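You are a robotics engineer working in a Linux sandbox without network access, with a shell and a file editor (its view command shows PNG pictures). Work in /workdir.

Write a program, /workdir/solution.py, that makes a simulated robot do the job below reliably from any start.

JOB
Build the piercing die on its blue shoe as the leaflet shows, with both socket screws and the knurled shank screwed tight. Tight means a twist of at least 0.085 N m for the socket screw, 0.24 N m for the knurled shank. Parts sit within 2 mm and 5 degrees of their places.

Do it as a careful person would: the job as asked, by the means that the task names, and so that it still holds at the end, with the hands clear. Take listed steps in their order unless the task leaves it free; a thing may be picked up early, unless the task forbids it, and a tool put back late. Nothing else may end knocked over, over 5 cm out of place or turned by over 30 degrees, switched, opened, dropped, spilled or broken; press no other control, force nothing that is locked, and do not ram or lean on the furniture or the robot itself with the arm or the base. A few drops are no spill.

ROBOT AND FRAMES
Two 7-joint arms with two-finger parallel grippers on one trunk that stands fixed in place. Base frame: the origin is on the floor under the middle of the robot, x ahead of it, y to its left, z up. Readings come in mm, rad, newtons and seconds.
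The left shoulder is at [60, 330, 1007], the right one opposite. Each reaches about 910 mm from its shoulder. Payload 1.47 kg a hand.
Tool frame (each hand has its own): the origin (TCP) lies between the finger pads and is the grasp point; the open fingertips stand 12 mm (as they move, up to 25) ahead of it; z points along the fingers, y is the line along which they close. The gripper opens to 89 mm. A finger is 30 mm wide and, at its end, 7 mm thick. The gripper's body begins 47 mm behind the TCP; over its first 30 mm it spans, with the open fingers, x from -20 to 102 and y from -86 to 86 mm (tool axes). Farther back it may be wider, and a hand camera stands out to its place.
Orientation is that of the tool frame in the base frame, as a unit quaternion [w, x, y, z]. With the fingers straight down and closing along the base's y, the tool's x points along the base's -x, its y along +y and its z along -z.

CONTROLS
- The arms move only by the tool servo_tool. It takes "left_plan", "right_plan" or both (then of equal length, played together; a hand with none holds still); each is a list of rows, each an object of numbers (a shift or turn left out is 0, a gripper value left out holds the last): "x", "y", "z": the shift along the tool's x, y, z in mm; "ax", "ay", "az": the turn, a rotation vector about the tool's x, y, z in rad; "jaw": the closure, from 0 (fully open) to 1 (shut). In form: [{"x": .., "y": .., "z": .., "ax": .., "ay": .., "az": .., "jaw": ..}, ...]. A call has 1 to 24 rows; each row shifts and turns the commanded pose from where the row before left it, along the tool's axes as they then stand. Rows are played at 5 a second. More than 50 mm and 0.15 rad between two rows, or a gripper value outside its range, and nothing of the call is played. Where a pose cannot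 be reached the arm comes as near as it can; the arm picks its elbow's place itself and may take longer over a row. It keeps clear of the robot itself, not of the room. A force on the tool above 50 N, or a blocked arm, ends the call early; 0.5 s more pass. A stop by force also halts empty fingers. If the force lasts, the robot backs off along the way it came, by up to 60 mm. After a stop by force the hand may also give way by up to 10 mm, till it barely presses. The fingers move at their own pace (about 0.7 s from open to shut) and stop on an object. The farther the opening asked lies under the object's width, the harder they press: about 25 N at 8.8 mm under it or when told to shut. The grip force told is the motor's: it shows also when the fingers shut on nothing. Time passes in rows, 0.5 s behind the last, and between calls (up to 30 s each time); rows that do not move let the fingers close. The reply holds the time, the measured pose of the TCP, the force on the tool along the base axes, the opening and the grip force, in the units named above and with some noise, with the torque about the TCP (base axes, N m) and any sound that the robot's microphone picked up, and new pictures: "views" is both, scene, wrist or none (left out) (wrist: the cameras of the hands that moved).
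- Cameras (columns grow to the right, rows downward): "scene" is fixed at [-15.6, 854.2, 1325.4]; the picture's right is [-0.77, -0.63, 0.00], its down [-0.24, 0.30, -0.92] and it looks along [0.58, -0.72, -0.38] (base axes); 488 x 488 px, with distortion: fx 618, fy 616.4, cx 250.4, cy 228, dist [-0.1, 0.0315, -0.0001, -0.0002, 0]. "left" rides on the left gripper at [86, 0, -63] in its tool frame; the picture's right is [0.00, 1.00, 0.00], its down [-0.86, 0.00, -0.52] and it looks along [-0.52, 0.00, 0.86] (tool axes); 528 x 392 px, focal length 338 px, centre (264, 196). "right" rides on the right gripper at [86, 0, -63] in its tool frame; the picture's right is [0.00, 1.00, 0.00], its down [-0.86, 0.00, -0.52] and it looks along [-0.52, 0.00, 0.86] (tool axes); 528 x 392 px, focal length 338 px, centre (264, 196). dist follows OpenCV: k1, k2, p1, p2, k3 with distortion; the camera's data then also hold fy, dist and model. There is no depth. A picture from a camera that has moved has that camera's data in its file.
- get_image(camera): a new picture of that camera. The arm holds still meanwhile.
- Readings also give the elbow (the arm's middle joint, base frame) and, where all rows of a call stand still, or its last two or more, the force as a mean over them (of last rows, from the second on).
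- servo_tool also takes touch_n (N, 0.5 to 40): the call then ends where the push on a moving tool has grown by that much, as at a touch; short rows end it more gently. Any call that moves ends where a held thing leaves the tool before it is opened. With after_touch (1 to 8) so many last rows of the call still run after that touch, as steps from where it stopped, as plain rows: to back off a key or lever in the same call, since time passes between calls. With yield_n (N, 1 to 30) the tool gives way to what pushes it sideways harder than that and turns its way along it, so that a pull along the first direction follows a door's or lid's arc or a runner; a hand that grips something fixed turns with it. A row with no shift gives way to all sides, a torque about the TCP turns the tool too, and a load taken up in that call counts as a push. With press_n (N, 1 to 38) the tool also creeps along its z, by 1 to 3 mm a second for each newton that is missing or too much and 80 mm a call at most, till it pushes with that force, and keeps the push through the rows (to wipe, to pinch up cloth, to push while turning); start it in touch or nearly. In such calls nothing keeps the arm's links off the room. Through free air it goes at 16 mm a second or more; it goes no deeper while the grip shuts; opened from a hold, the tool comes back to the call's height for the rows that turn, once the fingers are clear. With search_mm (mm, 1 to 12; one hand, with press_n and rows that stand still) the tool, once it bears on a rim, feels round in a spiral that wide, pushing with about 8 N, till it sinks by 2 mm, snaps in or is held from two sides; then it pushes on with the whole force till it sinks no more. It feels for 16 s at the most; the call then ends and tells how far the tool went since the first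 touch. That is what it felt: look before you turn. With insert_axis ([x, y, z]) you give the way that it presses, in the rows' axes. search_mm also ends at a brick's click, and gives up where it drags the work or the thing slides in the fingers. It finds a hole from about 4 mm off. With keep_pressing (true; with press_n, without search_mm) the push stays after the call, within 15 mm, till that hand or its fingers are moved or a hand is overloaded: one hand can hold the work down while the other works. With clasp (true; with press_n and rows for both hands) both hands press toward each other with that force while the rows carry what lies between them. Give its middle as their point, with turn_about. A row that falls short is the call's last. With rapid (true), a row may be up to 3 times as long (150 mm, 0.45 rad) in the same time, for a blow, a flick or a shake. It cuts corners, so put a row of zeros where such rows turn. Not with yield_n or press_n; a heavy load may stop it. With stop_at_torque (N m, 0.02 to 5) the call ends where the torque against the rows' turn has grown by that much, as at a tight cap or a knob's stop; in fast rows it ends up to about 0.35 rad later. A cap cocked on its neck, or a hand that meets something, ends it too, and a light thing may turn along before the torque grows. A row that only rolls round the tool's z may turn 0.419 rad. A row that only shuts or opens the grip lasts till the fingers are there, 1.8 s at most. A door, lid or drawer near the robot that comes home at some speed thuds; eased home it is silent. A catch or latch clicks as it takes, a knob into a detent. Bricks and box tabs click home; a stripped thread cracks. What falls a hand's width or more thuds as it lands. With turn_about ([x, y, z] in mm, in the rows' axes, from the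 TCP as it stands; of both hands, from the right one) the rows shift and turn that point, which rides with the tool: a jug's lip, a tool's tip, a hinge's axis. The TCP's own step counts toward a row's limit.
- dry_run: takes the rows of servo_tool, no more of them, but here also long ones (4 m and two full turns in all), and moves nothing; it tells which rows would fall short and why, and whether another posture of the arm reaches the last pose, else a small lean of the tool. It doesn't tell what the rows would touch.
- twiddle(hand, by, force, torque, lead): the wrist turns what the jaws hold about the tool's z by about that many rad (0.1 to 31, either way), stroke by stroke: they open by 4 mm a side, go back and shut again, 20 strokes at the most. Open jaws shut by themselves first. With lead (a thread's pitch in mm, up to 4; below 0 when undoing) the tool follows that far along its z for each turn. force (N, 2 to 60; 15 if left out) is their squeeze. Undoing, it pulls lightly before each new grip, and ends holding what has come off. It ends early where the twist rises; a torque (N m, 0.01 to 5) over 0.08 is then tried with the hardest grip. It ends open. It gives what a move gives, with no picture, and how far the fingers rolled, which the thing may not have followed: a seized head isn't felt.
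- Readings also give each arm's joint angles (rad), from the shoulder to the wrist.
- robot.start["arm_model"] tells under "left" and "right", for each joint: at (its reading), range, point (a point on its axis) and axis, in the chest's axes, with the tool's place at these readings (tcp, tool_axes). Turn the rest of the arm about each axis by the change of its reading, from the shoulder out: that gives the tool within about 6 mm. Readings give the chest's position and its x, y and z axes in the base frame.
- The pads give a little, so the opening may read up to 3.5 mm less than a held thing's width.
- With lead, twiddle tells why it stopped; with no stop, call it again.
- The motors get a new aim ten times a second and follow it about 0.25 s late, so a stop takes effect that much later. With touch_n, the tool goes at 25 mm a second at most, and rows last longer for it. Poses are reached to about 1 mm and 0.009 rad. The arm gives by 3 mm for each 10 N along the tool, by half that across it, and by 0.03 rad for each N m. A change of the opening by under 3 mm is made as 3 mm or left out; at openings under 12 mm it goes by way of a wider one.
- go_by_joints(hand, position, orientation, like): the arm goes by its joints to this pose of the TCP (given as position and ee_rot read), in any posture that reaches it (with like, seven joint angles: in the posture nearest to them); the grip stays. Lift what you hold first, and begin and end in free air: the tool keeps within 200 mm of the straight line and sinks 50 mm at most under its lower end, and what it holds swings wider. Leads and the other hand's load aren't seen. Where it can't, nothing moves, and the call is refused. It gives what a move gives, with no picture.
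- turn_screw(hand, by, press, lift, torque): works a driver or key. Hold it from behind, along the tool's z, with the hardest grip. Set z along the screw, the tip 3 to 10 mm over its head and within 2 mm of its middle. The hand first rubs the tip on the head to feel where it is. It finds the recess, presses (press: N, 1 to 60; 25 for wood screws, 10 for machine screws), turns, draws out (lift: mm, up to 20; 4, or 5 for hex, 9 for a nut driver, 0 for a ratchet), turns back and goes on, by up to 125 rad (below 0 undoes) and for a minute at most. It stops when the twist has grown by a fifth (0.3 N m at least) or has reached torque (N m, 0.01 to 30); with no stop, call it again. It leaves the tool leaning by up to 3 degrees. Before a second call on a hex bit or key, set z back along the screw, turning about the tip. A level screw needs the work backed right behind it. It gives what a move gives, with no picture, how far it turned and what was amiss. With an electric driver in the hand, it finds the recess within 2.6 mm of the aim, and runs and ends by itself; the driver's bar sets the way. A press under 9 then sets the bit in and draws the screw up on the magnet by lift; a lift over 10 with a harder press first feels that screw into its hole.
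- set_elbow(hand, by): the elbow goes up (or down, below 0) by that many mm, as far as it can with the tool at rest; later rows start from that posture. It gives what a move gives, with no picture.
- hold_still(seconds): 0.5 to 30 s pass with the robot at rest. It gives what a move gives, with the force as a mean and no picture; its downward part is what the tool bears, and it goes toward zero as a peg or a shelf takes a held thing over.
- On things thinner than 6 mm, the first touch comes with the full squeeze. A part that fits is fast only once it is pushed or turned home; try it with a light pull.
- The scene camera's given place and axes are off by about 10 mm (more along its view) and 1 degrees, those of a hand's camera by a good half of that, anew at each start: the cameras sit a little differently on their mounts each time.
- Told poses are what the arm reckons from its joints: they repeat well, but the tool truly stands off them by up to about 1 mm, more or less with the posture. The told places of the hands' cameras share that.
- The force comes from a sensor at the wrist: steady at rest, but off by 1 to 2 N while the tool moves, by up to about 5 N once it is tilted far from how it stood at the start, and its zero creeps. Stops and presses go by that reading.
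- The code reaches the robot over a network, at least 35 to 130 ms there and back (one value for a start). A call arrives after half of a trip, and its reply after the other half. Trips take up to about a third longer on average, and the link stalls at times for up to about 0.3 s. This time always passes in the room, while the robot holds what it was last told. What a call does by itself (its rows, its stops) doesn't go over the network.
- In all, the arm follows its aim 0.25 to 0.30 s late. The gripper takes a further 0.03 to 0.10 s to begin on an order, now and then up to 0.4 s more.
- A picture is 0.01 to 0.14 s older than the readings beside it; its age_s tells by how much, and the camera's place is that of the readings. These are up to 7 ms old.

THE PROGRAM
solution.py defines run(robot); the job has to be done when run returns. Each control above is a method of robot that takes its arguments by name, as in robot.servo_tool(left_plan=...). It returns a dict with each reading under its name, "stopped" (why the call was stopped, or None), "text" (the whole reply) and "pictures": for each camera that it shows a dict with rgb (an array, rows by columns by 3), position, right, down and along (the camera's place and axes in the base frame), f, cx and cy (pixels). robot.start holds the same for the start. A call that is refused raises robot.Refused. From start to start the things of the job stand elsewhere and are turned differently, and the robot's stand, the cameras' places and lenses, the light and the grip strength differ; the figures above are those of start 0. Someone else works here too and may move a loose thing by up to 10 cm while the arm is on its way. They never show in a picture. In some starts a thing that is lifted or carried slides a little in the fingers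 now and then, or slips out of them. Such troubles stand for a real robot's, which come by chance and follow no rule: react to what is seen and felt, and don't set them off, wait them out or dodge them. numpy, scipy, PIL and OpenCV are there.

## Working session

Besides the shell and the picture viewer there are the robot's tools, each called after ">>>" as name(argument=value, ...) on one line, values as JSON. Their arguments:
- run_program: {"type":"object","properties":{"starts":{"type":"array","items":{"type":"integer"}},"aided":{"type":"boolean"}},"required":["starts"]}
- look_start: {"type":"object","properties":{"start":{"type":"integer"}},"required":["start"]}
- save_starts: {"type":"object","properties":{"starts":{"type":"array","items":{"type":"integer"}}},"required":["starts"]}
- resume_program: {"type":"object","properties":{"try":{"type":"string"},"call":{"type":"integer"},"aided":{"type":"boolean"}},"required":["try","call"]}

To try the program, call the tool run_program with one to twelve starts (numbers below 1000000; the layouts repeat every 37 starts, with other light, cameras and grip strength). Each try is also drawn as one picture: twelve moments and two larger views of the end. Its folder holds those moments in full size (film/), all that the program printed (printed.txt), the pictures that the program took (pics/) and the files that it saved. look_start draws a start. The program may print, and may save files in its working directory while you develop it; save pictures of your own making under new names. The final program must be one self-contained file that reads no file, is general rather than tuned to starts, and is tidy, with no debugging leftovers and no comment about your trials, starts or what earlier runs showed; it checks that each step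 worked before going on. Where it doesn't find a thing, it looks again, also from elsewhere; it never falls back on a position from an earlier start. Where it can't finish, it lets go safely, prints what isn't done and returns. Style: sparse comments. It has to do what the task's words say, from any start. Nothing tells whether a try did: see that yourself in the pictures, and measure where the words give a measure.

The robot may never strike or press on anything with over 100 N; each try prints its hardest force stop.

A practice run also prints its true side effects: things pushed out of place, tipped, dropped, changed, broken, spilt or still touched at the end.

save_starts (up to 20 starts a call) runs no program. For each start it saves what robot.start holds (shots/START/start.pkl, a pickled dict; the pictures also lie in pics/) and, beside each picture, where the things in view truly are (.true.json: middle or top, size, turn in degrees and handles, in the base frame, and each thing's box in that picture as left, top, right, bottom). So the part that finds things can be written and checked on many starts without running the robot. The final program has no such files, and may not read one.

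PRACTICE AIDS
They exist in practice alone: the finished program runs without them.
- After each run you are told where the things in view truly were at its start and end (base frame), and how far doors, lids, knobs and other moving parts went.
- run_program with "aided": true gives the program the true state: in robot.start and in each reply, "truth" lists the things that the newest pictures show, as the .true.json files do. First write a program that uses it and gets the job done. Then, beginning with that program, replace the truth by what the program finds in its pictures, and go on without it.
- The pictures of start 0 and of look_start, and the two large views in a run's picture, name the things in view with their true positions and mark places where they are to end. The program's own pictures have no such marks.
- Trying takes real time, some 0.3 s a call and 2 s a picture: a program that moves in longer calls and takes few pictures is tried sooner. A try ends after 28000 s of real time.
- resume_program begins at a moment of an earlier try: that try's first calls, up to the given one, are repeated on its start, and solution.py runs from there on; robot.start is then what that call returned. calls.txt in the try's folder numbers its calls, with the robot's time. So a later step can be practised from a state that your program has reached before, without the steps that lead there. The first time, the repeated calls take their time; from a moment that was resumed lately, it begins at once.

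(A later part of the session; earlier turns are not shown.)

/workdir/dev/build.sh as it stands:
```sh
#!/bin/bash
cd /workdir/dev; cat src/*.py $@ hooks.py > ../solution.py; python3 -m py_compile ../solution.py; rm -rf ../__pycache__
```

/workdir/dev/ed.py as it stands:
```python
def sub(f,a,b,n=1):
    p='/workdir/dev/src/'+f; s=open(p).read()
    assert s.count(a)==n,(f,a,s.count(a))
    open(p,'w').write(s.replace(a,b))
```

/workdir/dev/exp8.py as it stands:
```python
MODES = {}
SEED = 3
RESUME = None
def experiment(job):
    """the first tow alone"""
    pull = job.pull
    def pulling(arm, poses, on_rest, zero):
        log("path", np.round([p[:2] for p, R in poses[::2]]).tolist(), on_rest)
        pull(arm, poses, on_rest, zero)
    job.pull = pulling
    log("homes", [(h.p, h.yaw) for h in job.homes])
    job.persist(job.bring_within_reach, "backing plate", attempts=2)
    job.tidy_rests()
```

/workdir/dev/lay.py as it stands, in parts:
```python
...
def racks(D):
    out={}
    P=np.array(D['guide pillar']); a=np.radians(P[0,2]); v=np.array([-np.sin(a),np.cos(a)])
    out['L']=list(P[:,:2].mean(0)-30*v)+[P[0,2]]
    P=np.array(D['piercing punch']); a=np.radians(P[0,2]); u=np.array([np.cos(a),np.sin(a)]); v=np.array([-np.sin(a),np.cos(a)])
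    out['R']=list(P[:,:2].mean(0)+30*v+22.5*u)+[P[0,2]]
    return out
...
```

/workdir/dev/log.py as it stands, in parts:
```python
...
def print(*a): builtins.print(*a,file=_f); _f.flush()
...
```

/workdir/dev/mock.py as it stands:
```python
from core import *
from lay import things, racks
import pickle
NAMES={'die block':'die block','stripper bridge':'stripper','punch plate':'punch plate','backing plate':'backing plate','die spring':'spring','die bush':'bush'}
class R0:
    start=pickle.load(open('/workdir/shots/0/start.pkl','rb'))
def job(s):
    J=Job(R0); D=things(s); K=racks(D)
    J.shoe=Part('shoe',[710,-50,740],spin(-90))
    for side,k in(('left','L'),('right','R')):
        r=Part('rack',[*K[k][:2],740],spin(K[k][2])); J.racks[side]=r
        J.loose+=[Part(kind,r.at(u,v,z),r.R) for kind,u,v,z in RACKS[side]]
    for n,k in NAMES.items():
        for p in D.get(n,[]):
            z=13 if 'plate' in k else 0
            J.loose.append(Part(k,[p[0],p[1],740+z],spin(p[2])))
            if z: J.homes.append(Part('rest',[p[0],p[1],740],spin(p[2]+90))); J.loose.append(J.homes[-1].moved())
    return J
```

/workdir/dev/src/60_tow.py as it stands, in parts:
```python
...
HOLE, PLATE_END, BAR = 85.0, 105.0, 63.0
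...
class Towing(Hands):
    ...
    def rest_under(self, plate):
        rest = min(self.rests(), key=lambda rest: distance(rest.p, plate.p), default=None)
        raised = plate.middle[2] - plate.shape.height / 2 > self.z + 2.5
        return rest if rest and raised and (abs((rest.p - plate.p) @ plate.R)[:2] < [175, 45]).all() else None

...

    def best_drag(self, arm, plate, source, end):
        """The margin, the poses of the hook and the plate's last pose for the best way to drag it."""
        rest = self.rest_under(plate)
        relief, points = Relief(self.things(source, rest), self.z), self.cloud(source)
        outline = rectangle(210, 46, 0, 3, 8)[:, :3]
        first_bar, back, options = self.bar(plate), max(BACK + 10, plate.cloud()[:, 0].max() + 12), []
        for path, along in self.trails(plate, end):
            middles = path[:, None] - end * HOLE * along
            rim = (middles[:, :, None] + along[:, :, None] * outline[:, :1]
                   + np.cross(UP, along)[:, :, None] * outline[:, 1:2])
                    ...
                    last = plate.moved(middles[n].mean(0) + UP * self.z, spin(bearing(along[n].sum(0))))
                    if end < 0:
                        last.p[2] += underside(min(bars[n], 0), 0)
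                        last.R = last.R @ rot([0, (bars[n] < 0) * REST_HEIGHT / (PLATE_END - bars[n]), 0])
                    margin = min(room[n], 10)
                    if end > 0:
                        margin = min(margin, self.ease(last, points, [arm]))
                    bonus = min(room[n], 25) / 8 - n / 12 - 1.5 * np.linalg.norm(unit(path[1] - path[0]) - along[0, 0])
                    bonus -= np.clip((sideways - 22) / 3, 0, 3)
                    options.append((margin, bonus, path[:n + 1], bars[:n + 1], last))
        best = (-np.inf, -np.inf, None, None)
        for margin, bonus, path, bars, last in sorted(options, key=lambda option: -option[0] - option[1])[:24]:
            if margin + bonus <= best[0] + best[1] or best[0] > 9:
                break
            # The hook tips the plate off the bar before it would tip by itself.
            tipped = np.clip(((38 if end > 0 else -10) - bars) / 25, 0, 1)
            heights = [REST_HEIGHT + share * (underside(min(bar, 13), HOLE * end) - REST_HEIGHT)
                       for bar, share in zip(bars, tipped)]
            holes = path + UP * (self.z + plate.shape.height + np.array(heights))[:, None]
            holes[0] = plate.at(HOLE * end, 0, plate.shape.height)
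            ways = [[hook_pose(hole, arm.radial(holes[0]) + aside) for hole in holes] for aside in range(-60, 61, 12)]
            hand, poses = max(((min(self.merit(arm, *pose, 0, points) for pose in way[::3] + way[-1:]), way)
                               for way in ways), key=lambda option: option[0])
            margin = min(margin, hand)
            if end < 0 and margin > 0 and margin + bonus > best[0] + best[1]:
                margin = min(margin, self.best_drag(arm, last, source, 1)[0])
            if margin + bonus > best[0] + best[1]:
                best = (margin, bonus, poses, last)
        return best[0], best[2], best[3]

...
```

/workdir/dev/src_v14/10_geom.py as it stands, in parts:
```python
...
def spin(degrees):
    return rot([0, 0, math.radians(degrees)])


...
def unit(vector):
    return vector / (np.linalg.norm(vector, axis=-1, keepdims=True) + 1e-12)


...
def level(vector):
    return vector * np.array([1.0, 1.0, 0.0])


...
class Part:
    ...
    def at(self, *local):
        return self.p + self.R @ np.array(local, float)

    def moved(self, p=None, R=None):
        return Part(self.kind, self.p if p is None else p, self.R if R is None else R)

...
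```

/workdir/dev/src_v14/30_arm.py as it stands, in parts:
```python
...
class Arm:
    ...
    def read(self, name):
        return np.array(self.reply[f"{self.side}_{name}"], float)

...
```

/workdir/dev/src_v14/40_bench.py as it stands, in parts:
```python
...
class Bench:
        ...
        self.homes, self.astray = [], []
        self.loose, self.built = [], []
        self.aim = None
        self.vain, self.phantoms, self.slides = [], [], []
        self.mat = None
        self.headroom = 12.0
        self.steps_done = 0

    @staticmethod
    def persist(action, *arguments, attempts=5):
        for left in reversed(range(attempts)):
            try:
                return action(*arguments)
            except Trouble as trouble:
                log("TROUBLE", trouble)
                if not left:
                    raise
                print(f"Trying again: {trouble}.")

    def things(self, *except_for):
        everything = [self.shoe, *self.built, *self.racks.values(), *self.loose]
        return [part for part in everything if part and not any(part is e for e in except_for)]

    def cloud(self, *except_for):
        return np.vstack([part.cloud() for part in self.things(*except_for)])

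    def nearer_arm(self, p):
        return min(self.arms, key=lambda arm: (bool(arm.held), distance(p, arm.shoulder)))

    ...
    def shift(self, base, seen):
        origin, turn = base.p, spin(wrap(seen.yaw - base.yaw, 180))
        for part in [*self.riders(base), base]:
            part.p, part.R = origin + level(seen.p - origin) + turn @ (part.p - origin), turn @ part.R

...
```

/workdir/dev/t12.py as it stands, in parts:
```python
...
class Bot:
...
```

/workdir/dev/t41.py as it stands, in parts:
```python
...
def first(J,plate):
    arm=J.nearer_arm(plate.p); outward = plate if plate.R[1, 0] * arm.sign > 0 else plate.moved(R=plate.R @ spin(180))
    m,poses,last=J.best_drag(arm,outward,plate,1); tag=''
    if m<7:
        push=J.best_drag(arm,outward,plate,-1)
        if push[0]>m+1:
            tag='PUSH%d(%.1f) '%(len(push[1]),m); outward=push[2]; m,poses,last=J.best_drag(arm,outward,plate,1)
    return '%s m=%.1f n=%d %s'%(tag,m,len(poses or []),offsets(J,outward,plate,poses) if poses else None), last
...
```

>>> run_program(starts=[144,181,292,329,239,276,249,254], aided=true)

```text
start 144: the program ran to its end; ended at 373 s after 136 calls; force stops 0; side effects: ds backing rest tipped; picture: runs/036_start144/film.png
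truly, at the start (base frame, mm): die block middle [580.0, 147.0, 747.0], turned -101.0 degrees; stripper bridge middle [583.0, -280.0, 746.0], turned -90.0 degrees; punch plate middle [849.0, 81.0, 758.0], turned -101.0 degrees; backing plate middle [837.0, -154.0, 757.0], turned -70.0 degrees; guide pillar middle [728.0, 272.0, 796.0], turned -73.0 degrees; die spring middle [546.0, 6.0, 765.0], turned -120.0 degrees; steel dowel middle [669.0, 260.0, 768.0], turned -73.0 degrees; die bush middle [628.0, -137.0, 747.0], turned -93.0 degrees; piercing punch middle [669.0, -233.0, 765.0], turned -101.0 degrees; guide pillar middle [751.0, 196.0, 796.0], turned -73.0 degrees; die spring middle [588.0, -169.0, 765.0], turned -105.0 degrees; steel dowel middle [682.0, 217.0, 768.0], turned -73.0 degrees; die bush middle [576.0, -73.0, 747.0], turned -63.0 degrees; piercing punch middle [660.0, -277.0, 765.0], turned -101.0 degrees; socket screw middle [652.0, -322.0, 765.0], turned -101.0 degrees; socket screw middle [711.0, -333.0, 765.0], turned -101.0 degrees
truly, at the end (base frame, mm): die block middle [580.0, 147.0, 747.0], turned -101.0 degrees; stripper bridge middle [583.0, -280.0, 746.0], turned -90.0 degrees; punch plate middle [849.0, 81.0, 758.0], turned -101.0 degrees; backing plate middle [757.0, -410.0, 744.0], turned -97.0 degrees; guide pillar middle [728.0, 272.0, 796.0], turned -73.0 degrees; die spring middle [546.0, 6.0, 765.0], turned -120.0 degrees; steel dowel middle [669.0, 260.0, 768.0], turned -73.0 degrees; die bush middle [628.0, -137.0, 747.0], turned -93.0 degrees; piercing punch middle [669.0, -233.0, 765.0], turned -101.0 degrees; guide pillar middle [751.0, 196.0, 796.0], turned -73.0 degrees; die spring middle [588.0, -169.0, 765.0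], turned -105.0 degrees; steel dowel middle [682.0, 217.0, 768.0], turned -73.0 degrees; die bush middle [576.0, -73.0, 747.0], turned -63.0 degrees; piercing punch middle [660.0, -277.0, 765.0], turned -101.0 degrees; socket screw middle [652.0, -322.0, 765.0], turned -101.0 degrees; socket screw middle [711.0, -333.0, 765.0], turned -101.0 degrees
Trying again: a plate's rest is out of place.
Trying again: a plate's rest is out of place.
Trying again: a plate's rest is out of place.
Not done: a plate's rest may be out of its place.

start 181: the program ran to its end; ended at 154 s after 43 calls; force stops 0; side effects: none; picture: runs/036_start181/film.png
truly, at the start (base frame, mm): die block middle [580.0, 147.0, 747.0], turned -101.0 degrees; stripper bridge middle [583.0, -280.0, 746.0], turned -90.0 degrees; punch plate middle [849.0, 81.0, 758.0], turned -101.0 degrees; backing plate middle [837.0, -154.0, 757.0], turned -70.0 degrees; guide pillar middle [728.0, 272.0, 796.0], turned -73.0 degrees; die spring middle [546.0, 6.0, 765.0], turned -120.0 degrees; steel dowel middle [669.0, 260.0, 768.0], turned -73.0 degrees; die bush middle [628.0, -137.0, 747.0], turned -93.0 degrees; piercing punch middle [669.0, -233.0, 765.0], turned -101.0 degrees; guide pillar middle [751.0, 196.0, 796.0], turned -73.0 degrees; die spring middle [588.0, -169.0, 765.0], turned -105.0 degrees; steel dowel middle [682.0, 217.0, 768.0], turned -73.0 degrees; die bush middle [576.0, -73.0, 747.0], turned -63.0 degrees; piercing punch middle [660.0, -277.0, 765.0], turned -101.0 degrees; socket screw middle [652.0, -322.0, 765.0], turned -101.0 degrees; socket screw middle [711.0, -333.0, 765.0], turned -101.0 degrees
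truly, at the end (base frame, mm): die block middle [580.0, 147.0, 747.0], turned -101.0 degrees; stripper bridge middle [583.0, -280.0, 746.0], turned -90.0 degrees; punch plate middle [849.0, 81.0, 758.0], turned -101.0 degrees; backing plate middle [757.0, -410.0, 744.0], turned -98.0 degrees; guide pillar middle [728.0, 272.0, 796.0], turned -73.0 degrees; die spring middle [546.0, 6.0, 765.0], turned -120.0 degrees; steel dowel middle [669.0, 260.0, 768.0], turned -73.0 degrees; die bush middle [628.0, -137.0, 747.0], turned -93.0 degrees; piercing punch middle [669.0, -233.0, 765.0], turned -101.0 degrees; guide pillar middle [751.0, 196.0, 796.0], turned -73.0 degrees; die spring middle [588.0, -169.0, 765.0], turned -105.0 degrees; steel dowel middle [682.0, 217.0, 768.0], turned -73.0 degrees; die bush middle [576.0, -73.0, 747.0], turned -63.0 degrees; piercing punch middle [660.0, -277.0, 765.0], turned -101.0 degrees; socket screw middle [652.0, -322.0, 765.0], turned -101.0 degrees; socket screw middle [711.0, -333.0, 765.0], turned -101.0 degrees

start 292: the program ran to its end; ended at 155 s after 43 calls; force stops 0; side effects: none; picture: runs/036_start292/film.png
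truly, at the start (base frame, mm): die block middle [580.0, 147.0, 747.0], turned -101.0 degrees; stripper bridge middle [583.0, -280.0, 746.0], turned -90.0 degrees; punch plate middle [849.0, 81.0, 758.0], turned -101.0 degrees; backing plate middle [837.0, -154.0, 757.0], turned -70.0 degrees; guide pillar middle [728.0, 272.0, 796.0], turned -73.0 degrees; die spring middle [546.0, 6.0, 765.0], turned -120.0 degrees; steel dowel middle [669.0, 260.0, 768.0], turned -73.0 degrees; die bush middle [628.0, -137.0, 747.0], turned -93.0 degrees; piercing punch middle [669.0, -233.0, 765.0], turned -101.0 degrees; guide pillar middle [751.0, 196.0, 796.0], turned -73.0 degrees; die spring middle [588.0, -169.0, 765.0], turned -105.0 degrees; steel dowel middle [682.0, 217.0, 768.0], turned -73.0 degrees; die bush middle [576.0, -73.0, 747.0], turned -63.0 degrees; piercing punch middle [660.0, -277.0, 765.0], turned -101.0 degrees; socket screw middle [652.0, -322.0, 765.0], turned -101.0 degrees; socket screw middle [711.0, -333.0, 765.0], turned -101.0 degrees
truly, at the end (base frame, mm): die block middle [580.0, 147.0, 747.0], turned -101.0 degrees; stripper bridge middle [583.0, -280.0, 746.0], turned -90.0 degrees; punch plate middle [849.0, 81.0, 758.0], turned -101.0 degrees; backing plate middle [758.0, -410.0, 744.0], turned -97.0 degrees; guide pillar middle [728.0, 272.0, 796.0], turned -73.0 degrees; die spring middle [546.0, 6.0, 765.0], turned -120.0 degrees; steel dowel middle [669.0, 260.0, 768.0], turned -73.0 degrees; die bush middle [628.0, -137.0, 747.0], turned -93.0 degrees; piercing punch middle [669.0, -233.0, 765.0], turned -101.0 degrees; guide pillar middle [751.0, 196.0, 796.0], turned -73.0 degrees; die spring middle [588.0, -169.0, 765.0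], turned -105.0 degrees; steel dowel middle [682.0, 217.0, 768.0], turned -73.0 degrees; die bush middle [576.0, -73.0, 747.0], turned -63.0 degrees; piercing punch middle [660.0, -277.0, 765.0], turned -101.0 degrees; socket screw middle [652.0, -322.0, 765.0], turned -101.0 degrees; socket screw middle [711.0, -333.0, 765.0], turned -101.0 degrees

start 329: the program ran to its end; ended at 155 s after 44 calls; force stops 0; side effects: none; picture: runs/036_start329/film.png
truly, at the start (base frame, mm): die block middle [580.0, 147.0, 747.0], turned -101.0 degrees; stripper bridge middle [583.0, -280.0, 746.0], turned -90.0 degrees; punch plate middle [849.0, 81.0, 758.0], turned -101.0 degrees; backing plate middle [837.0, -154.0, 757.0], turned -70.0 degrees; guide pillar middle [728.0, 272.0, 796.0], turned -73.0 degrees; die spring middle [546.0, 6.0, 765.0], turned -120.0 degrees; steel dowel middle [669.0, 260.0, 768.0], turned -73.0 degrees; die bush middle [628.0, -137.0, 747.0], turned -93.0 degrees; piercing punch middle [669.0, -233.0, 765.0], turned -101.0 degrees; guide pillar middle [751.0, 196.0, 796.0], turned -73.0 degrees; die spring middle [588.0, -169.0, 765.0], turned -105.0 degrees; steel dowel middle [682.0, 217.0, 768.0], turned -73.0 degrees; die bush middle [576.0, -73.0, 747.0], turned -63.0 degrees; piercing punch middle [660.0, -277.0, 765.0], turned -101.0 degrees; socket screw middle [652.0, -322.0, 765.0], turned -101.0 degrees; socket screw middle [711.0, -333.0, 765.0], turned -101.0 degrees
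truly, at the end (base frame, mm): die block middle [580.0, 147.0, 747.0], turned -101.0 degrees; stripper bridge middle [583.0, -280.0, 746.0], turned -90.0 degrees; punch plate middle [849.0, 81.0, 758.0], turned -101.0 degrees; backing plate middle [752.0, -445.0, 744.0], turned -98.0 degrees; guide pillar middle [728.0, 272.0, 796.0], turned -73.0 degrees; die spring middle [546.0, 6.0, 765.0], turned -120.0 degrees; steel dowel middle [669.0, 260.0, 768.0], turned -73.0 degrees; die bush middle [628.0, -137.0, 747.0], turned -93.0 degrees; piercing punch middle [669.0, -233.0, 765.0], turned -101.0 degrees; guide pillar middle [751.0, 196.0, 796.0], turned -73.0 degrees; die spring middle [588.0, -169.0, 765.0], turned -105.0 degrees; steel dowel middle [682.0, 217.0, 768.0], turned -73.0 degrees; die bush middle [576.0, -73.0, 747.0], turned -63.0 degrees; piercing punch middle [660.0, -277.0, 765.0], turned -101.0 degrees; socket screw middle [652.0, -322.0, 765.0], turned -101.0 degrees; socket screw middle [711.0, -333.0, 765.0], turned -101.0 degrees

start 239: the program ran to its end; ended at 126 s after 36 calls; force stops 0; side effects: none; picture: runs/036_start239/film.png
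truly, at the start (base frame, mm): die block middle [575.0, 206.0, 747.0], turned -76.0 degrees; stripper bridge middle [562.0, -279.0, 746.0], turned -64.0 degrees; punch plate middle [872.0, 82.0, 758.0], turned -100.0 degrees; backing plate middle [853.0, -161.0, 757.0], turned -61.0 degrees; guide pillar middle [737.0, 226.0, 796.0], turned -101.0 degrees; die spring middle [555.0, -34.0, 765.0], turned -69.0 degrees; steel dowel middle [679.0, 242.0, 768.0], turned -101.0 degrees; die bush middle [610.0, 36.0, 747.0], turned -60.0 degrees; piercing punch middle [673.0, -231.0, 765.0], turned -98.0 degrees; guide pillar middle [722.0, 147.0, 796.0], turned -101.0 degrees; die spring middle [556.0, -139.0, 765.0], turned -122.0 degrees; steel dowel middle [671.0, 197.0, 768.0], turned -101.0 degrees; die bush middle [633.0, -138.0, 747.0], turned -78.0 degrees; piercing punch middle [667.0, -275.0, 765.0], turned -98.0 degrees; socket screw middle [661.0, -320.0, 765.0], turned -98.0 degrees; socket screw middle [720.0, -328.0, 765.0], turned -98.0 degrees
truly, at the end (base frame, mm): die block middle [575.0, 206.0, 747.0], turned -76.0 degrees; stripper bridge middle [562.0, -279.0, 746.0], turned -64.0 degrees; punch plate middle [872.0, 82.0, 758.0], turned -100.0 degrees; backing plate middle [723.0, -522.0, 744.0], turned -104.0 degrees; guide pillar middle [737.0, 226.0, 796.0], turned -101.0 degrees; die spring middle [555.0, -34.0, 765.0], turned -69.0 degrees; steel dowel middle [679.0, 242.0, 768.0], turned -101.0 degrees; die bush middle [610.0, 36.0, 747.0], turned -60.0 degrees; piercing punch middle [673.0, -231.0, 765.0], turned -98.0 degrees; guide pillar middle [722.0, 147.0, 796.0], turned -101.0 degrees; die spring middle [556.0, -139.0, 765.0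], turned -122.0 degrees; steel dowel middle [671.0, 197.0, 768.0], turned -101.0 degrees; die bush middle [633.0, -138.0, 747.0], turned -78.0 degrees; piercing punch middle [667.0, -275.0, 765.0], turned -98.0 degrees; socket screw middle [661.0, -320.0, 765.0], turned -98.0 degrees; socket screw middle [720.0, -328.0, 765.0], turned -98.0 degrees

start 276: the program ran to its end; ended at 122 s after 36 calls; force stops 0; side effects: none; picture: runs/036_start276/film.png
truly, at the start (base frame, mm): die block middle [575.0, 206.0, 747.0], turned -76.0 degrees; stripper bridge middle [562.0, -279.0, 746.0], turned -64.0 degrees; punch plate middle [872.0, 82.0, 758.0], turned -100.0 degrees; backing plate middle [853.0, -161.0, 757.0], turned -61.0 degrees; guide pillar middle [737.0, 226.0, 796.0], turned -101.0 degrees; die spring middle [555.0, -34.0, 765.0], turned -69.0 degrees; steel dowel middle [679.0, 242.0, 768.0], turned -101.0 degrees; die bush middle [610.0, 36.0, 747.0], turned -60.0 degrees; piercing punch middle [673.0, -231.0, 765.0], turned -98.0 degrees; guide pillar middle [722.0, 147.0, 796.0], turned -101.0 degrees; die spring middle [556.0, -139.0, 765.0], turned -122.0 degrees; steel dowel middle [671.0, 197.0, 768.0], turned -101.0 degrees; die bush middle [633.0, -138.0, 747.0], turned -78.0 degrees; piercing punch middle [667.0, -275.0, 765.0], turned -98.0 degrees; socket screw middle [661.0, -320.0, 765.0], turned -98.0 degrees; socket screw middle [720.0, -328.0, 765.0], turned -98.0 degrees
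truly, at the end (base frame, mm): die block middle [575.0, 206.0, 747.0], turned -76.0 degrees; stripper bridge middle [562.0, -279.0, 746.0], turned -64.0 degrees; punch plate middle [872.0, 82.0, 758.0], turned -100.0 degrees; backing plate middle [725.0, -522.0, 744.0], turned -104.0 degrees; guide pillar middle [737.0, 226.0, 796.0], turned -101.0 degrees; die spring middle [555.0, -34.0, 765.0], turned -69.0 degrees; steel dowel middle [679.0, 242.0, 768.0], turned -101.0 degrees; die bush middle [610.0, 36.0, 747.0], turned -60.0 degrees; piercing punch middle [673.0, -231.0, 765.0], turned -98.0 degrees; guide pillar middle [722.0, 147.0, 796.0], turned -101.0 degrees; die spring middle [556.0, -139.0, 765.0], turned -122.0 degrees; steel dowel middle [671.0, 197.0, 768.0], turned -101.0 degrees; die bush middle [633.0, -138.0, 747.0], turned -78.0 degrees; piercing punch middle [667.0, -275.0, 765.0], turned -98.0 degrees; socket screw middle [661.0, -320.0, 765.0], turned -98.0 degrees; socket screw middle [720.0, -328.0, 765.0], turned -98.0 degrees

start 249: the program ran to its end; ended at 122 s after 35 calls; force stops 0; side effects: none; picture: runs/036_start249/film.png
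truly, at the start (base frame, mm): die block middle [563.0, 163.0, 747.0], turned -90.0 degrees; stripper bridge middle [601.0, -310.0, 746.0], turned -83.0 degrees; punch plate middle [877.0, 102.0, 758.0], turned -87.0 degrees; backing plate middle [853.0, -169.0, 757.0], turned -69.0 degrees; guide pillar middle [712.0, 229.0, 796.0], turned -65.0 degrees; die spring middle [613.0, 66.0, 765.0], turned -100.0 degrees; steel dowel middle [655.0, 208.0, 768.0], turned -65.0 degrees; die bush middle [611.0, 20.0, 747.0], turned -111.0 degrees; piercing punch middle [678.0, -235.0, 765.0], turned -83.0 degrees; guide pillar middle [746.0, 157.0, 796.0], turned -65.0 degrees; die spring middle [545.0, -62.0, 765.0], turned -64.0 degrees; steel dowel middle [674.0, 168.0, 768.0], turned -65.0 degrees; die bush middle [559.0, -122.0, 747.0], turned -96.0 degrees; piercing punch middle [684.0, -279.0, 765.0], turned -83.0 degrees; socket screw middle [689.0, -324.0, 765.0], turned -83.0 degrees; socket screw middle [748.0, -317.0, 765.0], turned -83.0 degrees
truly, at the end (base frame, mm): die block middle [563.0, 163.0, 747.0], turned -90.0 degrees; stripper bridge middle [601.0, -310.0, 746.0], turned -83.0 degrees; punch plate middle [877.0, 102.0, 758.0], turned -87.0 degrees; backing plate middle [733.0, -501.0, 744.0], turned -106.0 degrees; guide pillar middle [712.0, 229.0, 796.0], turned -65.0 degrees; die spring middle [613.0, 66.0, 765.0], turned -100.0 degrees; steel dowel middle [655.0, 208.0, 768.0], turned -65.0 degrees; die bush middle [611.0, 20.0, 747.0], turned -111.0 degrees; piercing punch middle [678.0, -235.0, 765.0], turned -84.0 degrees; guide pillar middle [746.0, 157.0, 796.0], turned -65.0 degrees; die spring middle [545.0, -62.0, 765.0], turned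 -64.0 degrees; steel dowel middle [674.0, 168.0, 768.0], turned -65.0 degrees; die bush middle [559.0, -122.0, 747.0], turned -96.0 degrees; piercing punch middle [683.0, -279.0, 765.0], turned -84.0 degrees; socket screw middle [688.0, -324.0, 765.0], turned -84.0 degrees; socket screw middle [747.0, -318.0, 765.0], turned -84.0 degrees

start 254: the program ran to its end; ended at 128 s after 36 calls; force stops 0; side effects: none; picture: runs/036_start254/film.png
truly, at the start (base frame, mm): die block middle [574.0, 184.0, 747.0], turned -73.0 degrees; stripper bridge middle [569.0, -244.0, 746.0], turned -60.0 degrees; punch plate middle [849.0, 77.0, 758.0], turned -77.0 degrees; backing plate middle [859.0, -191.0, 757.0], turned -76.0 degrees; guide pillar middle [712.0, 249.0, 796.0], turned -86.0 degrees; die spring middle [527.0, -11.0, 765.0], turned -75.0 degrees; steel dowel middle [652.0, 250.0, 768.0], turned -86.0 degrees; die bush middle [628.0, -60.0, 747.0], turned -82.0 degrees; piercing punch middle [690.0, -216.0, 765.0], turned -89.0 degrees; guide pillar middle [717.0, 169.0, 796.0], turned -86.0 degrees; die spring middle [578.0, -147.0, 765.0], turned -103.0 degrees; steel dowel middle [655.0, 205.0, 768.0], turned -86.0 degrees; die bush middle [555.0, -103.0, 747.0], turned -99.0 degrees; piercing punch middle [691.0, -261.0, 765.0], turned -89.0 degrees; socket screw middle [692.0, -306.0, 765.0], turned -89.0 degrees; socket screw middle [752.0, -305.0, 765.0], turned -89.0 degrees
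truly, at the end (base frame, mm): die block middle [574.0, 184.0, 747.0], turned -73.0 degrees; stripper bridge middle [569.0, -244.0, 746.0], turned -60.0 degrees; punch plate middle [849.0, 77.0, 758.0], turned -77.0 degrees; backing plate middle [719.0, -538.0, 744.0], turned -111.0 degrees; guide pillar middle [712.0, 249.0, 796.0], turned -86.0 degrees; die spring middle [527.0, -11.0, 765.0], turned -75.0 degrees; steel dowel middle [652.0, 250.0, 768.0], turned -86.0 degrees; die bush middle [628.0, -60.0, 747.0], turned -82.0 degrees; piercing punch middle [690.0, -216.0, 765.0], turned -89.0 degrees; guide pillar middle [717.0, 169.0, 796.0], turned -86.0 degrees; die spring middle [578.0, -147.0, 765.0], turned -103.0 degrees; steel dowel middle [655.0, 205.0, 768.0], turned -86.0 degrees; die bush middle [555.0, -103.0, 747.0], turned -99.0 degrees; piercing punch middle [691.0, -261.0, 765.0], turned -89.0 degrees; socket screw middle [692.0, -306.0, 765.0], turned -89.0 degrees; socket screw middle [752.0, -305.0, 765.0], turned -89.0 degrees
```

```bash
cd /workdir/runs; for s in 144 181 329; do echo == $s; grep -v "spot\|guess\|calibrate\|socket" 036_start$s/log.txt | head -16 | cut -c1-330; done
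```

```text
== 144
  18    54 layout 33 /workdir/runs/036_start144 
  18    54 homes [(array([848.48,  79.05, 739.89]), -10.638815711282897), (array([ 836.02, -153.44,  739.89]), 19.68874440416394)] 
  18    54 tow backing plate 1 7.3 25 55 [ 782.92 -359.42  739.89] -110 
  20    81 hole [0.68 0.24 0.  ] 0.66 #0
  22    86 hooked [ 0.33  0.41 -3.08] [0.  1.4 3.4] 0.7 
  22    86 path [[862.0, -239.0], [859.0, -258.0], [856.0, -278.0], [852.0, -298.0], [846.0, -317.0], [838.0, -335.0], [828.0, -352.0], [815.0, -368.0], [802.0, -383.0], [789.0, -398.0], [776.0, -414.0], [764.0, -429.0], [751.0, -444.0]] True 
  23    91 pulled True [ 7.24  2.9  -8.38] [ 4.6  5.6 20.3] 
  24    95 pulled True [-4.67 -0.4  -1.1 ] [1.8 2.5 4. ] 
  25    96 pulled True [-0.11 -0.77 -0.2 ] [1.4 2.4 4.4] 
  29   105 track rack [-0.13  0.01  0.  ] -0.1 0.9 0.9 
  29   105 found backing plate [ 763.   -354.08  743.89] [0. 0. 1.] -95.8 T[[763,-355,744,-96,0]] 
  29   105 tow backing plate 1 4.0 7 -9 [ 756.97 -413.78  739.89] -96 
  30   117 hole [-0.04 -0.73  0.  ] 0.72 #4
  32   122 hooked [ 0.77  0.3  -1.78] [ 0.2 -0.2  1.1] 0.5 
  32   122 path [[748.0, -438.0], [746.0, -458.0], [744.0, -478.0], [742.0, -498.0]] False 
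  33   126 pulled True [ 1.23  5.5  -0.1 ] [0.5 3.9 5.2] 
== 181
  18    54 layout 33 /workdir/runs/036_start181 
  18    54 homes [(array([848.63,  81.52, 739.06]), -10.772481585797493), (array([ 835.62, -153.29,  739.06]), 19.534112383718497)] 
  18    54 tow backing plate 1 7.6 25 55 [ 781.96 -359.12  739.06] -110 
  20    81 hole [0.63 0.28 0.  ] 0.58 #0
  22    86 hooked [ 0.5   0.4  -2.75] [0.9 0.  2.7] 0.1 
  22    86 path [[861.0, -238.0], [858.0, -258.0], [855.0, -278.0], [852.0, -298.0], [846.0, -317.0], [837.0, -335.0], [827.0, -352.0], [814.0, -368.0], [801.0, -383.0], [788.0, -398.0], [776.0, -413.0], [763.0, -429.0], [750.0, -444.0]] True 
  23    92 pulled True [ 7.13  4.67 -8.05] [ 5.1  5.8 19.7] 
  24    96 pulled True [-4.94 -3.18 -1.2 ] [2.5 1.7 3.8] 
  25    97 pulled True [-0.15 -0.47  0.  ] [1.4 0.3 3.8] 
  29   106 track rack [0.58 0.05 0.  ] 0.1 0.6 0.6 
  29   106 found backing plate [ 763.52 -353.28  743.06] [0. 0. 1.] -97.1 T[[763,-355,744,-97,0]] 
  29   106 tow backing plate 1 4.8 7 -9 [ 755.51 -412.68  739.06] -98 
  30   118 hole [ 0.3  -1.37  0.  ] 0.66 #4
  32   123 hooked [ 0.34  0.51 -1.35] [ 0.3 -0.3  0.5] 0.1 
  32   123 path [[747.0, -437.0], [744.0, -457.0], [742.0, -477.0], [738.0, -497.0]] False 
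  33   128 pulled True [2.4  5.32 0.2 ] [0.1 4.4 4.1] 
== 329
  18    53 layout 33 /workdir/runs/036_start329 
  18    53 homes [(array([849.54,  81.03, 740.09]), -10.399573279984514), (array([ 836.23, -154.52,  740.09]), 19.6087969673208)] 
  18    53 tow backing plate 1 7.2 25 55 [ 782.84 -360.42  740.09] -110 
  20    81 hole [0.4  0.79 0.  ] 0.63 #0
  22    86 hooked [ 0.03 -0.63 -3.17] [-0.4  0.4  1.7] -0.5 
  22    86 path [[861.0, -240.0], [858.0, -260.0], [855.0, -280.0], [852.0, -299.0], [846.0, -319.0], [838.0, -337.0], [827.0, -354.0], [815.0, -369.0], [802.0, -385.0], [789.0, -400.0], [776.0, -415.0], [763.0, -430.0], [750.0, -446.0]] True 
  23    91 pulled True [ 6.04 -3.02 -9.07] [-0.8  0.  20.8] 
  24    95 pulled True [-3.8   3.75 -0.9 ] [1.5 1.5 2.7] 
  25    96 pulled True [-0.22  2.37 -0.3 ] [0.  4.1 3.3] 
  29   106 track rack [ 0.46 -0.29  0.  ] -0.0 0.71 0.71 
  29   106 found backing plate [ 763.01 -352.42  744.09] [0. 0. 1.] -96.4 T[[762,-353,744,-96,0]] 
  29   106 tow backing plate 1 4.0 10 -9 [ 753.03 -441.87  740.09] -96 
  30   117 hole [ 0.11 -0.01  0.  ] 0.72 #4
  32   122 hooked [ 0.2   0.23 -1.87] [-1.1  0.8  0.3] 0.0 
  32   122 path [[747.0, -436.0], [745.0, -455.0], [742.0, -475.0], [740.0, -495.0], [738.0, -515.0]] False 
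  33   127 pulled True [ 2.36  7.07 -0.3 ] [-1.4  5.5  5.9] 
```

```bash
cd /workdir/dev; python3 - <<'E'
from ed import sub
sub('60_tow.py','''                    bonus -= np.clip((sideways - 22) / 3, 0, 3)
                    options.append((margin, bonus, path[:n + 1], bars[:n + 1], last))
''','''                    options.append((margin, bonus, path[:n + 1], bars[:n + 1], last, 3 if sideways > 35 else 10))
''')
sub('60_tow.py','''        for margin, bonus, path, bars, last in sorted(options, key=lambda option: -option[0] - option[1])[:24]:
            if margin + bonus <= best[0] + best[1] or best[0] > 9:
                break
''','''        for margin, bonus, path, bars, last, cap in sorted(options, key=lambda option: -option[0] - option[1])[:24]:
            if margin + bonus <= best[0] + best[1] or best[0] > 9:
                break
''')
sub('60_tow.py','''            margin = min(margin, hand)
''','''            margin = min(margin, hand, cap)
''')
E
cat > t44.py <<'E'
import sys
s=int(sys.argv[1]); sys.argv[1]='[]'
exec(open('t41.py').read())
for seed in eval(sys.argv[2]):
    rnd=np.random.default_rng(seed); J=job(s); J.robot=Bot(J); t=time.time()
    b=[p for p in J.loose if p.kind=='backing plate'][0]; r=J.rest_under(b)
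    d=np.array([rnd.uniform(-1.5,0.5),rnd.uniform(-0.7,1),0]); T=spin(rnd.uniform(-0.6,0.2))
    for x in (b,r): x.p=x.p+d; x.R=T@x.R
    k=J.racks['right']; J.shift(k,k.moved(k.p+rnd.normal(0,0.7,3),k.R@spin(rnd.normal(0,0.4))))
    print(s,seed,first(J,b)[0],'cpu %.0f'%(time.time()-t),flush=True)
E
export OMP_NUM_THREADS=1 OPENBLAS_NUM_THREADS=1; time (timeout 100 python3 t44.py 33 "range(8)" > /tmp/o33 & timeout 100 python3 t44.py 17 "range(5)" > /tmp/o17; wait); cat /tmp/o33 /tmp/o17
```

```text
Traceback (most recent call last):
Traceback (most recent call last):
  File "/workdir/dev/t44.py", line 3, in <module>
    exec(open('t41.py').read())
    ~~~~^^^^^^^^^^^^^^^^^^^^^^^
  File "<string>", line 3, in <module>
  File "/workdir/dev/t12.py", line 65, in <module>
    MOVE=int(sys.argv[2]) if len(sys.argv)>2 else 0
         ~~~^^^^^^^^^^^^^
ValueError: invalid literal for int() with base 10: 'range(8)'
  File "/workdir/dev/t44.py", line 3, in <module>
    exec(open('t41.py').read())
    ~~~~^^^^^^^^^^^^^^^^^^^^^^^
  File "<string>", line 3, in <module>
  File "/workdir/dev/t12.py", line 65, in <module>
    MOVE=int(sys.argv[2]) if len(sys.argv)>2 else 0
         ~~~^^^^^^^^^^^^^
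ValueError: invalid literal for int() with base 10: 'range(5)'

real	0m2.056s
user	0m1.252s
sys	0m0.219s
```

```bash
cd /workdir/dev; sed -i "s/^s=int(sys.argv\[1\]); sys.argv\[1\]='\[\]'/s=int(sys.argv[1]); seeds=eval(sys.argv.pop()); sys.argv[1]='[]'; S0=s/; s/^for seed in eval(sys.argv\[2\]):/s=S0\nfor seed in seeds:/" t44.py
export OMP_NUM_THREADS=1 OPENBLAS_NUM_THREADS=1; time (timeout 70 python3 t44.py 33 "range(8)" > /tmp/o33 & timeout 70 python3 t44.py 17 "range(5)" > /tmp/o17; wait); cat /tmp/o33 /tmp/o17
```

```text
33 0  m=7.3 n=34 (array([14., 31.]), -28) cpu 4
33 1  m=7.2 n=34 (array([14., 31.]), -28) cpu 4
33 2 PUSH4(6.9)  m=10.0 n=31 (array([ 4., 26.]), -28) cpu 5
33 3  m=7.4 n=34 (array([14., 31.]), -28) cpu 5
33 4 PUSH4(5.8)  m=10.0 n=31 (array([ 4., 26.]), -28) cpu 5
33 5 PUSH4(6.8)  m=10.0 n=31 (array([ 4., 26.]), -28) cpu 6
33 6  m=7.2 n=34 (array([14., 31.]), -28) cpu 4
33 7 PUSH4(6.8)  m=10.0 n=31 (array([ 4., 26.]), -28) cpu 7
17 0  m=3.0 n=34 (array([27., 53.]), -45) cpu 1
17 1  m=3.0 n=34 (array([27., 53.]), -45) cpu 1
17 2  m=3.0 n=37 (array([27., 53.]), -45) cpu 1
17 3  m=3.0 n=37 (array([27., 53.]), -45) cpu 1
17 4  m=3.0 n=37 (array([27., 53.]), -45) cpu 1
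real	0m40.727s
user	0m41.121s
sys	0m0.203s
```

```bash
cd /workdir/dev; cp src_v14/60_tow.py src/60_tow.py; python3 - <<'E'
from ed import sub
sub('60_tow.py','''    def best_drag(self, arm, plate, source, end):
''','''    @staticmethod
    def roll_risk(plate, path, bar):
        """The cost of a drag that takes the plate off the bar sideways, which may roll the rest over.
        The plate hardly turns during the hard push."""
        along, point, aside = plate.R[:, 0], plate.at(bar, 0, 0), 0.0
        for k, (before, hole) in enumerate(zip(path, path[1:])):
            along = unit(190 * along + (hole - before) * (k > 6))
            if level(hole - point) @ along < HOLE + PLATE_END:
                aside = max(aside, abs(np.cross(along, hole - point)[2]))
        return np.clip((aside - 30) / 2.5, 0, 6)

    def best_drag(self, arm, plate, source, end):
''')
sub('60_tow.py','''            if margin + bonus <= best[0] + best[1] or best[0] > 9:
                break
''','''            if margin + bonus <= best[0] + best[1] or good:
                break
''')
sub('60_tow.py','''        best = (-np.inf, -np.inf, None, None)
''','''        best, good = (-np.inf, -np.inf, None, None), False
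''')
sub('60_tow.py','''            margin = min(margin, hand)
''','''            margin = min(margin, hand)
            risk = self.roll_risk(plate, path, first_bar) if rest and end > 0 else 0
            bonus -= risk * (margin > 3) + 6 * (margin <= 3)
''')
sub('60_tow.py','''                best = (margin, bonus, poses, last)
''','''                best, good = (margin, bonus, poses, last), margin > 9 and not risk
''')
sub('60_tow.py','''            risk = self.roll_risk(plate, path, first_bar) if rest and end > 0 else 0
            bonus -= risk * (margin > 3) + 6 * (margin <= 3)
''','''            risk = self.roll_risk(plate, path, first_bar) if rest and end > 0 else 0
            bonus -= risk if margin > 3 else 6
''')
E
export OMP_NUM_THREADS=1 OPENBLAS_NUM_THREADS=1; time (timeout 70 python3 t44.py 33 "range(7)" > /tmp/o33 & (timeout 70 python3 t44.py 17 "range(4)"; timeout 60 python3 t41.py "[27,30,32,7,26]") > /tmp/o17; wait); cat /tmp/o33 /tmp/o17
```

```text
33 0 PUSH4(4.9)  m=10.0 n=34 (array([-2., 18.]), -14) cpu 7
33 1 PUSH4(5.6)  m=10.0 n=34 (array([-2., 18.]), -14) cpu 12
33 2 PUSH4(6.7)  m=9.6 n=37 (array([-2., 18.]), -14) cpu 9
33 3 PUSH4(5.0)  m=9.8 n=37 (array([-2., 18.]), -14) cpu 9
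33 4 PUSH4(5.8)  m=10.0 n=34 (array([-4., 15.]), -14) cpu 11
33 5 PUSH4(5.5)  m=9.5 n=34 (array([-2., 18.]), -14) cpu 8
33 6 PUSH4(5.4)  m=9.9 n=34 (array([-2., 18.]), -14) cpu 10
17 0  m=6.8 n=37 (array([27., 53.]), -45) cpu 1
17 1  m=7.4 n=37 (array([27., 53.]), -45) cpu 1
17 2  m=8.3 n=40 (array([27., 53.]), -45) cpu 1
17 3  m=6.7 n=40 (array([27., 53.]), -45) cpu 1
27 B  m=10.0 n=43 (array([14., 31.]), -28) | P  m=10.0 n=25 (array([  3., -19.]), 0) cpu 7
30 B  m=9.8 n=25 (array([0., 0.]), 0) | P  m=8.3 n=31 (array([ -5., -29.]), 14) cpu 6
32 B  m=10.0 n=40 (array([ 4., 17.]), -14) | P  m=10.0 n=22 (array([ 2., -1.]), 0) cpu 2
7 B  m=10.0 n=31 (array([ 4., 17.]), -14) | P  m=10.0 n=31 (array([ -4., -17.]), 14) cpu 2
26 B PUSH6(2.8)  m=9.9 n=31 (array([2., 8.]), -14) | P  m=10.0 n=28 (array([11.,  7.]), -10) cpu 12
real	1m6.535s
user	1m19.924s
sys	0m0.376s
```

```bash
cd /workdir/dev; cp -r src src_v15; sed -i 's/^    job.tidy_rests()/    r = job.find_rest(job.astray[0]); log("REST", r.p - job.astray[0].p, r.yaw, r.score); job.astray = []/' exp8.py; ./build.sh exp8.py; export OMP_NUM_THREADS=1 OPENBLAS_NUM_THREADS=1; (seq 0 36 | nice timeout 560 xargs -P 2 -I{} python3 t41.py "[{}]" > /tmp/off_v15.txt 2>&1 &)
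```

```text
(no output)
```

>>> run_program(starts=[144,181,107,248], aided=true)

```text
start 144: the program ran to its end; ended at 154 s after 43 calls; force stops 0; side effects: none; picture: runs/037_start144/film.png
truly, at the start (base frame, mm): die block middle [580.0, 147.0, 747.0], turned -101.0 degrees; stripper bridge middle [583.0, -280.0, 746.0], turned -90.0 degrees; punch plate middle [849.0, 81.0, 758.0], turned -101.0 degrees; backing plate middle [837.0, -154.0, 757.0], turned -70.0 degrees; guide pillar middle [728.0, 272.0, 796.0], turned -73.0 degrees; die spring middle [546.0, 6.0, 765.0], turned -120.0 degrees; steel dowel middle [669.0, 260.0, 768.0], turned -73.0 degrees; die bush middle [628.0, -137.0, 747.0], turned -93.0 degrees; piercing punch middle [669.0, -233.0, 765.0], turned -101.0 degrees; guide pillar middle [751.0, 196.0, 796.0], turned -73.0 degrees; die spring middle [588.0, -169.0, 765.0], turned -105.0 degrees; steel dowel middle [682.0, 217.0, 768.0], turned -73.0 degrees; die bush middle [576.0, -73.0, 747.0], turned -63.0 degrees; piercing punch middle [660.0, -277.0, 765.0], turned -101.0 degrees; socket screw middle [652.0, -322.0, 765.0], turned -101.0 degrees; socket screw middle [711.0, -333.0, 765.0], turned -101.0 degrees
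truly, at the end (base frame, mm): die block middle [580.0, 147.0, 747.0], turned -101.0 degrees; stripper bridge middle [583.0, -280.0, 746.0], turned -90.0 degrees; punch plate middle [849.0, 81.0, 758.0], turned -101.0 degrees; backing plate middle [744.0, -452.0, 744.0], turned -102.0 degrees; guide pillar middle [728.0, 272.0, 796.0], turned -73.0 degrees; die spring middle [546.0, 6.0, 765.0], turned -120.0 degrees; steel dowel middle [669.0, 260.0, 768.0], turned -73.0 degrees; die bush middle [628.0, -137.0, 747.0], turned -93.0 degrees; piercing punch middle [669.0, -233.0, 765.0], turned -101.0 degrees; guide pillar middle [751.0, 196.0, 796.0], turned -73.0 degrees; die spring middle [588.0, -169.0, 765.0], turned -105.0 degrees; steel dowel middle [682.0, 217.0, 768.0], turned -73.0 degrees; die bush middle [576.0, -73.0, 747.0], turned -63.0 degrees; piercing punch middle [660.0, -277.0, 765.0], turned -101.0 degrees; socket screw middle [652.0, -322.0, 765.0], turned -101.0 degrees; socket screw middle [711.0, -333.0, 765.0], turned -101.0 degrees

start 181: the program ran to its end; ended at 150 s after 43 calls; force stops 0; side effects: none; picture: runs/037_start181/film.png
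truly, at the start (base frame, mm): die block middle [580.0, 147.0, 747.0], turned -101.0 degrees; stripper bridge middle [583.0, -280.0, 746.0], turned -90.0 degrees; punch plate middle [849.0, 81.0, 758.0], turned -101.0 degrees; backing plate middle [837.0, -154.0, 757.0], turned -70.0 degrees; guide pillar middle [728.0, 272.0, 796.0], turned -73.0 degrees; die spring middle [546.0, 6.0, 765.0], turned -120.0 degrees; steel dowel middle [669.0, 260.0, 768.0], turned -73.0 degrees; die bush middle [628.0, -137.0, 747.0], turned -93.0 degrees; piercing punch middle [669.0, -233.0, 765.0], turned -101.0 degrees; guide pillar middle [751.0, 196.0, 796.0], turned -73.0 degrees; die spring middle [588.0, -169.0, 765.0], turned -105.0 degrees; steel dowel middle [682.0, 217.0, 768.0], turned -73.0 degrees; die bush middle [576.0, -73.0, 747.0], turned -63.0 degrees; piercing punch middle [660.0, -277.0, 765.0], turned -101.0 degrees; socket screw middle [652.0, -322.0, 765.0], turned -101.0 degrees; socket screw middle [711.0, -333.0, 765.0], turned -101.0 degrees
truly, at the end (base frame, mm): die block middle [580.0, 147.0, 747.0], turned -101.0 degrees; stripper bridge middle [583.0, -280.0, 746.0], turned -90.0 degrees; punch plate middle [849.0, 81.0, 758.0], turned -101.0 degrees; backing plate middle [741.0, -452.0, 744.0], turned -102.0 degrees; guide pillar middle [728.0, 272.0, 796.0], turned -73.0 degrees; die spring middle [546.0, 6.0, 765.0], turned -120.0 degrees; steel dowel middle [669.0, 260.0, 768.0], turned -73.0 degrees; die bush middle [628.0, -137.0, 747.0], turned -93.0 degrees; piercing punch middle [669.0, -233.0, 765.0], turned -101.0 degrees; guide pillar middle [751.0, 196.0, 796.0], turned -73.0 degrees; die spring middle [588.0, -169.0,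 765.0], turned -105.0 degrees; steel dowel middle [682.0, 217.0, 768.0], turned -73.0 degrees; die bush middle [576.0, -73.0, 747.0], turned -63.0 degrees; piercing punch middle [660.0, -277.0, 765.0], turned -101.0 degrees; socket screw middle [652.0, -322.0, 765.0], turned -101.0 degrees; socket screw middle [711.0, -333.0, 765.0], turned -101.0 degrees

start 107: the program ran to its end; ended at 155 s after 43 calls; force stops 0; side effects: none; picture: runs/037_start107/film.png
truly, at the start (base frame, mm): die block middle [580.0, 147.0, 747.0], turned -101.0 degrees; stripper bridge middle [583.0, -280.0, 746.0], turned -90.0 degrees; punch plate middle [849.0, 81.0, 758.0], turned -101.0 degrees; backing plate middle [837.0, -154.0, 757.0], turned -70.0 degrees; guide pillar middle [728.0, 272.0, 796.0], turned -73.0 degrees; die spring middle [546.0, 6.0, 765.0], turned -120.0 degrees; steel dowel middle [669.0, 260.0, 768.0], turned -73.0 degrees; die bush middle [628.0, -137.0, 747.0], turned -93.0 degrees; piercing punch middle [669.0, -233.0, 765.0], turned -101.0 degrees; guide pillar middle [751.0, 196.0, 796.0], turned -73.0 degrees; die spring middle [588.0, -169.0, 765.0], turned -105.0 degrees; steel dowel middle [682.0, 217.0, 768.0], turned -73.0 degrees; die bush middle [576.0, -73.0, 747.0], turned -63.0 degrees; piercing punch middle [660.0, -277.0, 765.0], turned -101.0 degrees; socket screw middle [652.0, -322.0, 765.0], turned -101.0 degrees; socket screw middle [711.0, -333.0, 765.0], turned -101.0 degrees
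truly, at the end (base frame, mm): die block middle [580.0, 147.0, 747.0], turned -101.0 degrees; stripper bridge middle [583.0, -280.0, 746.0], turned -90.0 degrees; punch plate middle [849.0, 81.0, 758.0], turned -101.0 degrees; backing plate middle [741.0, -451.0, 744.0], turned -102.0 degrees; guide pillar middle [728.0, 272.0, 796.0], turned -73.0 degrees; die spring middle [546.0, 6.0, 765.0], turned -120.0 degrees; steel dowel middle [669.0, 260.0, 768.0], turned -73.0 degrees; die bush middle [628.0, -137.0, 747.0], turned -93.0 degrees; piercing punch middle [669.0, -233.0, 765.0], turned -101.0 degrees; guide pillar middle [751.0, 196.0, 796.0], turned -73.0 degrees; die spring middle [588.0, -169.0, 765.0], turned -105.0 degrees; steel dowel middle [682.0, 217.0, 768.0], turned -73.0 degrees; die bush middle [576.0, -73.0, 747.0], turned -63.0 degrees; piercing punch middle [660.0, -277.0, 765.0], turned -101.0 degrees; socket screw middle [652.0, -322.0, 765.0], turned -101.0 degrees; socket screw middle [711.0, -333.0, 765.0], turned -101.0 degrees

start 248: the program ran to its end; ended at 156 s after 43 calls; force stops 0; side effects: none; picture: runs/037_start248/film.png
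truly, at the start (base frame, mm): die block middle [545.0, 149.0, 747.0], turned -78.0 degrees; stripper bridge middle [588.0, -288.0, 746.0], turned -76.0 degrees; punch plate middle [853.0, 89.0, 758.0], turned -89.0 degrees; backing plate middle [829.0, -147.0, 757.0], turned -79.0 degrees; guide pillar middle [754.0, 199.0, 796.0], turned -116.0 degrees; die spring middle [539.0, -77.0, 765.0], turned -69.0 degrees; steel dowel middle [702.0, 229.0, 768.0], turned -116.0 degrees; die bush middle [596.0, 6.0, 747.0], turned -54.0 degrees; piercing punch middle [683.0, -223.0, 765.0], turned -89.0 degrees; guide pillar middle [719.0, 127.0, 796.0], turned -116.0 degrees; die spring middle [557.0, -176.0, 765.0], turned -104.0 degrees; steel dowel middle [682.0, 189.0, 768.0], turned -116.0 degrees; die bush middle [612.0, -136.0, 747.0], turned -88.0 degrees; piercing punch middle [684.0, -268.0, 765.0], turned -89.0 degrees; socket screw middle [684.0, -313.0, 765.0], turned -89.0 degrees; socket screw middle [744.0, -313.0, 765.0], turned -89.0 degrees
truly, at the end (base frame, mm): die block middle [545.0, 149.0, 747.0], turned -78.0 degrees; stripper bridge middle [588.0, -288.0, 746.0], turned -76.0 degrees; punch plate middle [853.0, 89.0, 758.0], turned -89.0 degrees; backing plate middle [741.0, -476.0, 744.0], turned -105.0 degrees; guide pillar middle [754.0, 199.0, 796.0], turned -116.0 degrees; die spring middle [539.0, -77.0, 765.0], turned -69.0 degrees; steel dowel middle [702.0, 229.0, 768.0], turned -116.0 degrees; die bush middle [596.0, 6.0, 747.0], turned -54.0 degrees; piercing punch middle [683.0, -223.0, 765.0], turned -89.0 degrees; guide pillar middle [719.0, 127.0, 796.0], turned -116.0 degrees; die spring middle [557.0, -176.0, 765.0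], turned -104.0 degrees; steel dowel middle [682.0, 189.0, 768.0], turned -116.0 degrees; die bush middle [612.0, -136.0, 747.0], turned -88.0 degrees; piercing punch middle [684.0, -268.0, 765.0], turned -89.0 degrees; socket screw middle [684.0, -313.0, 765.0], turned -89.0 degrees; socket screw middle [744.0, -313.0, 765.0], turned -89.0 degrees
```

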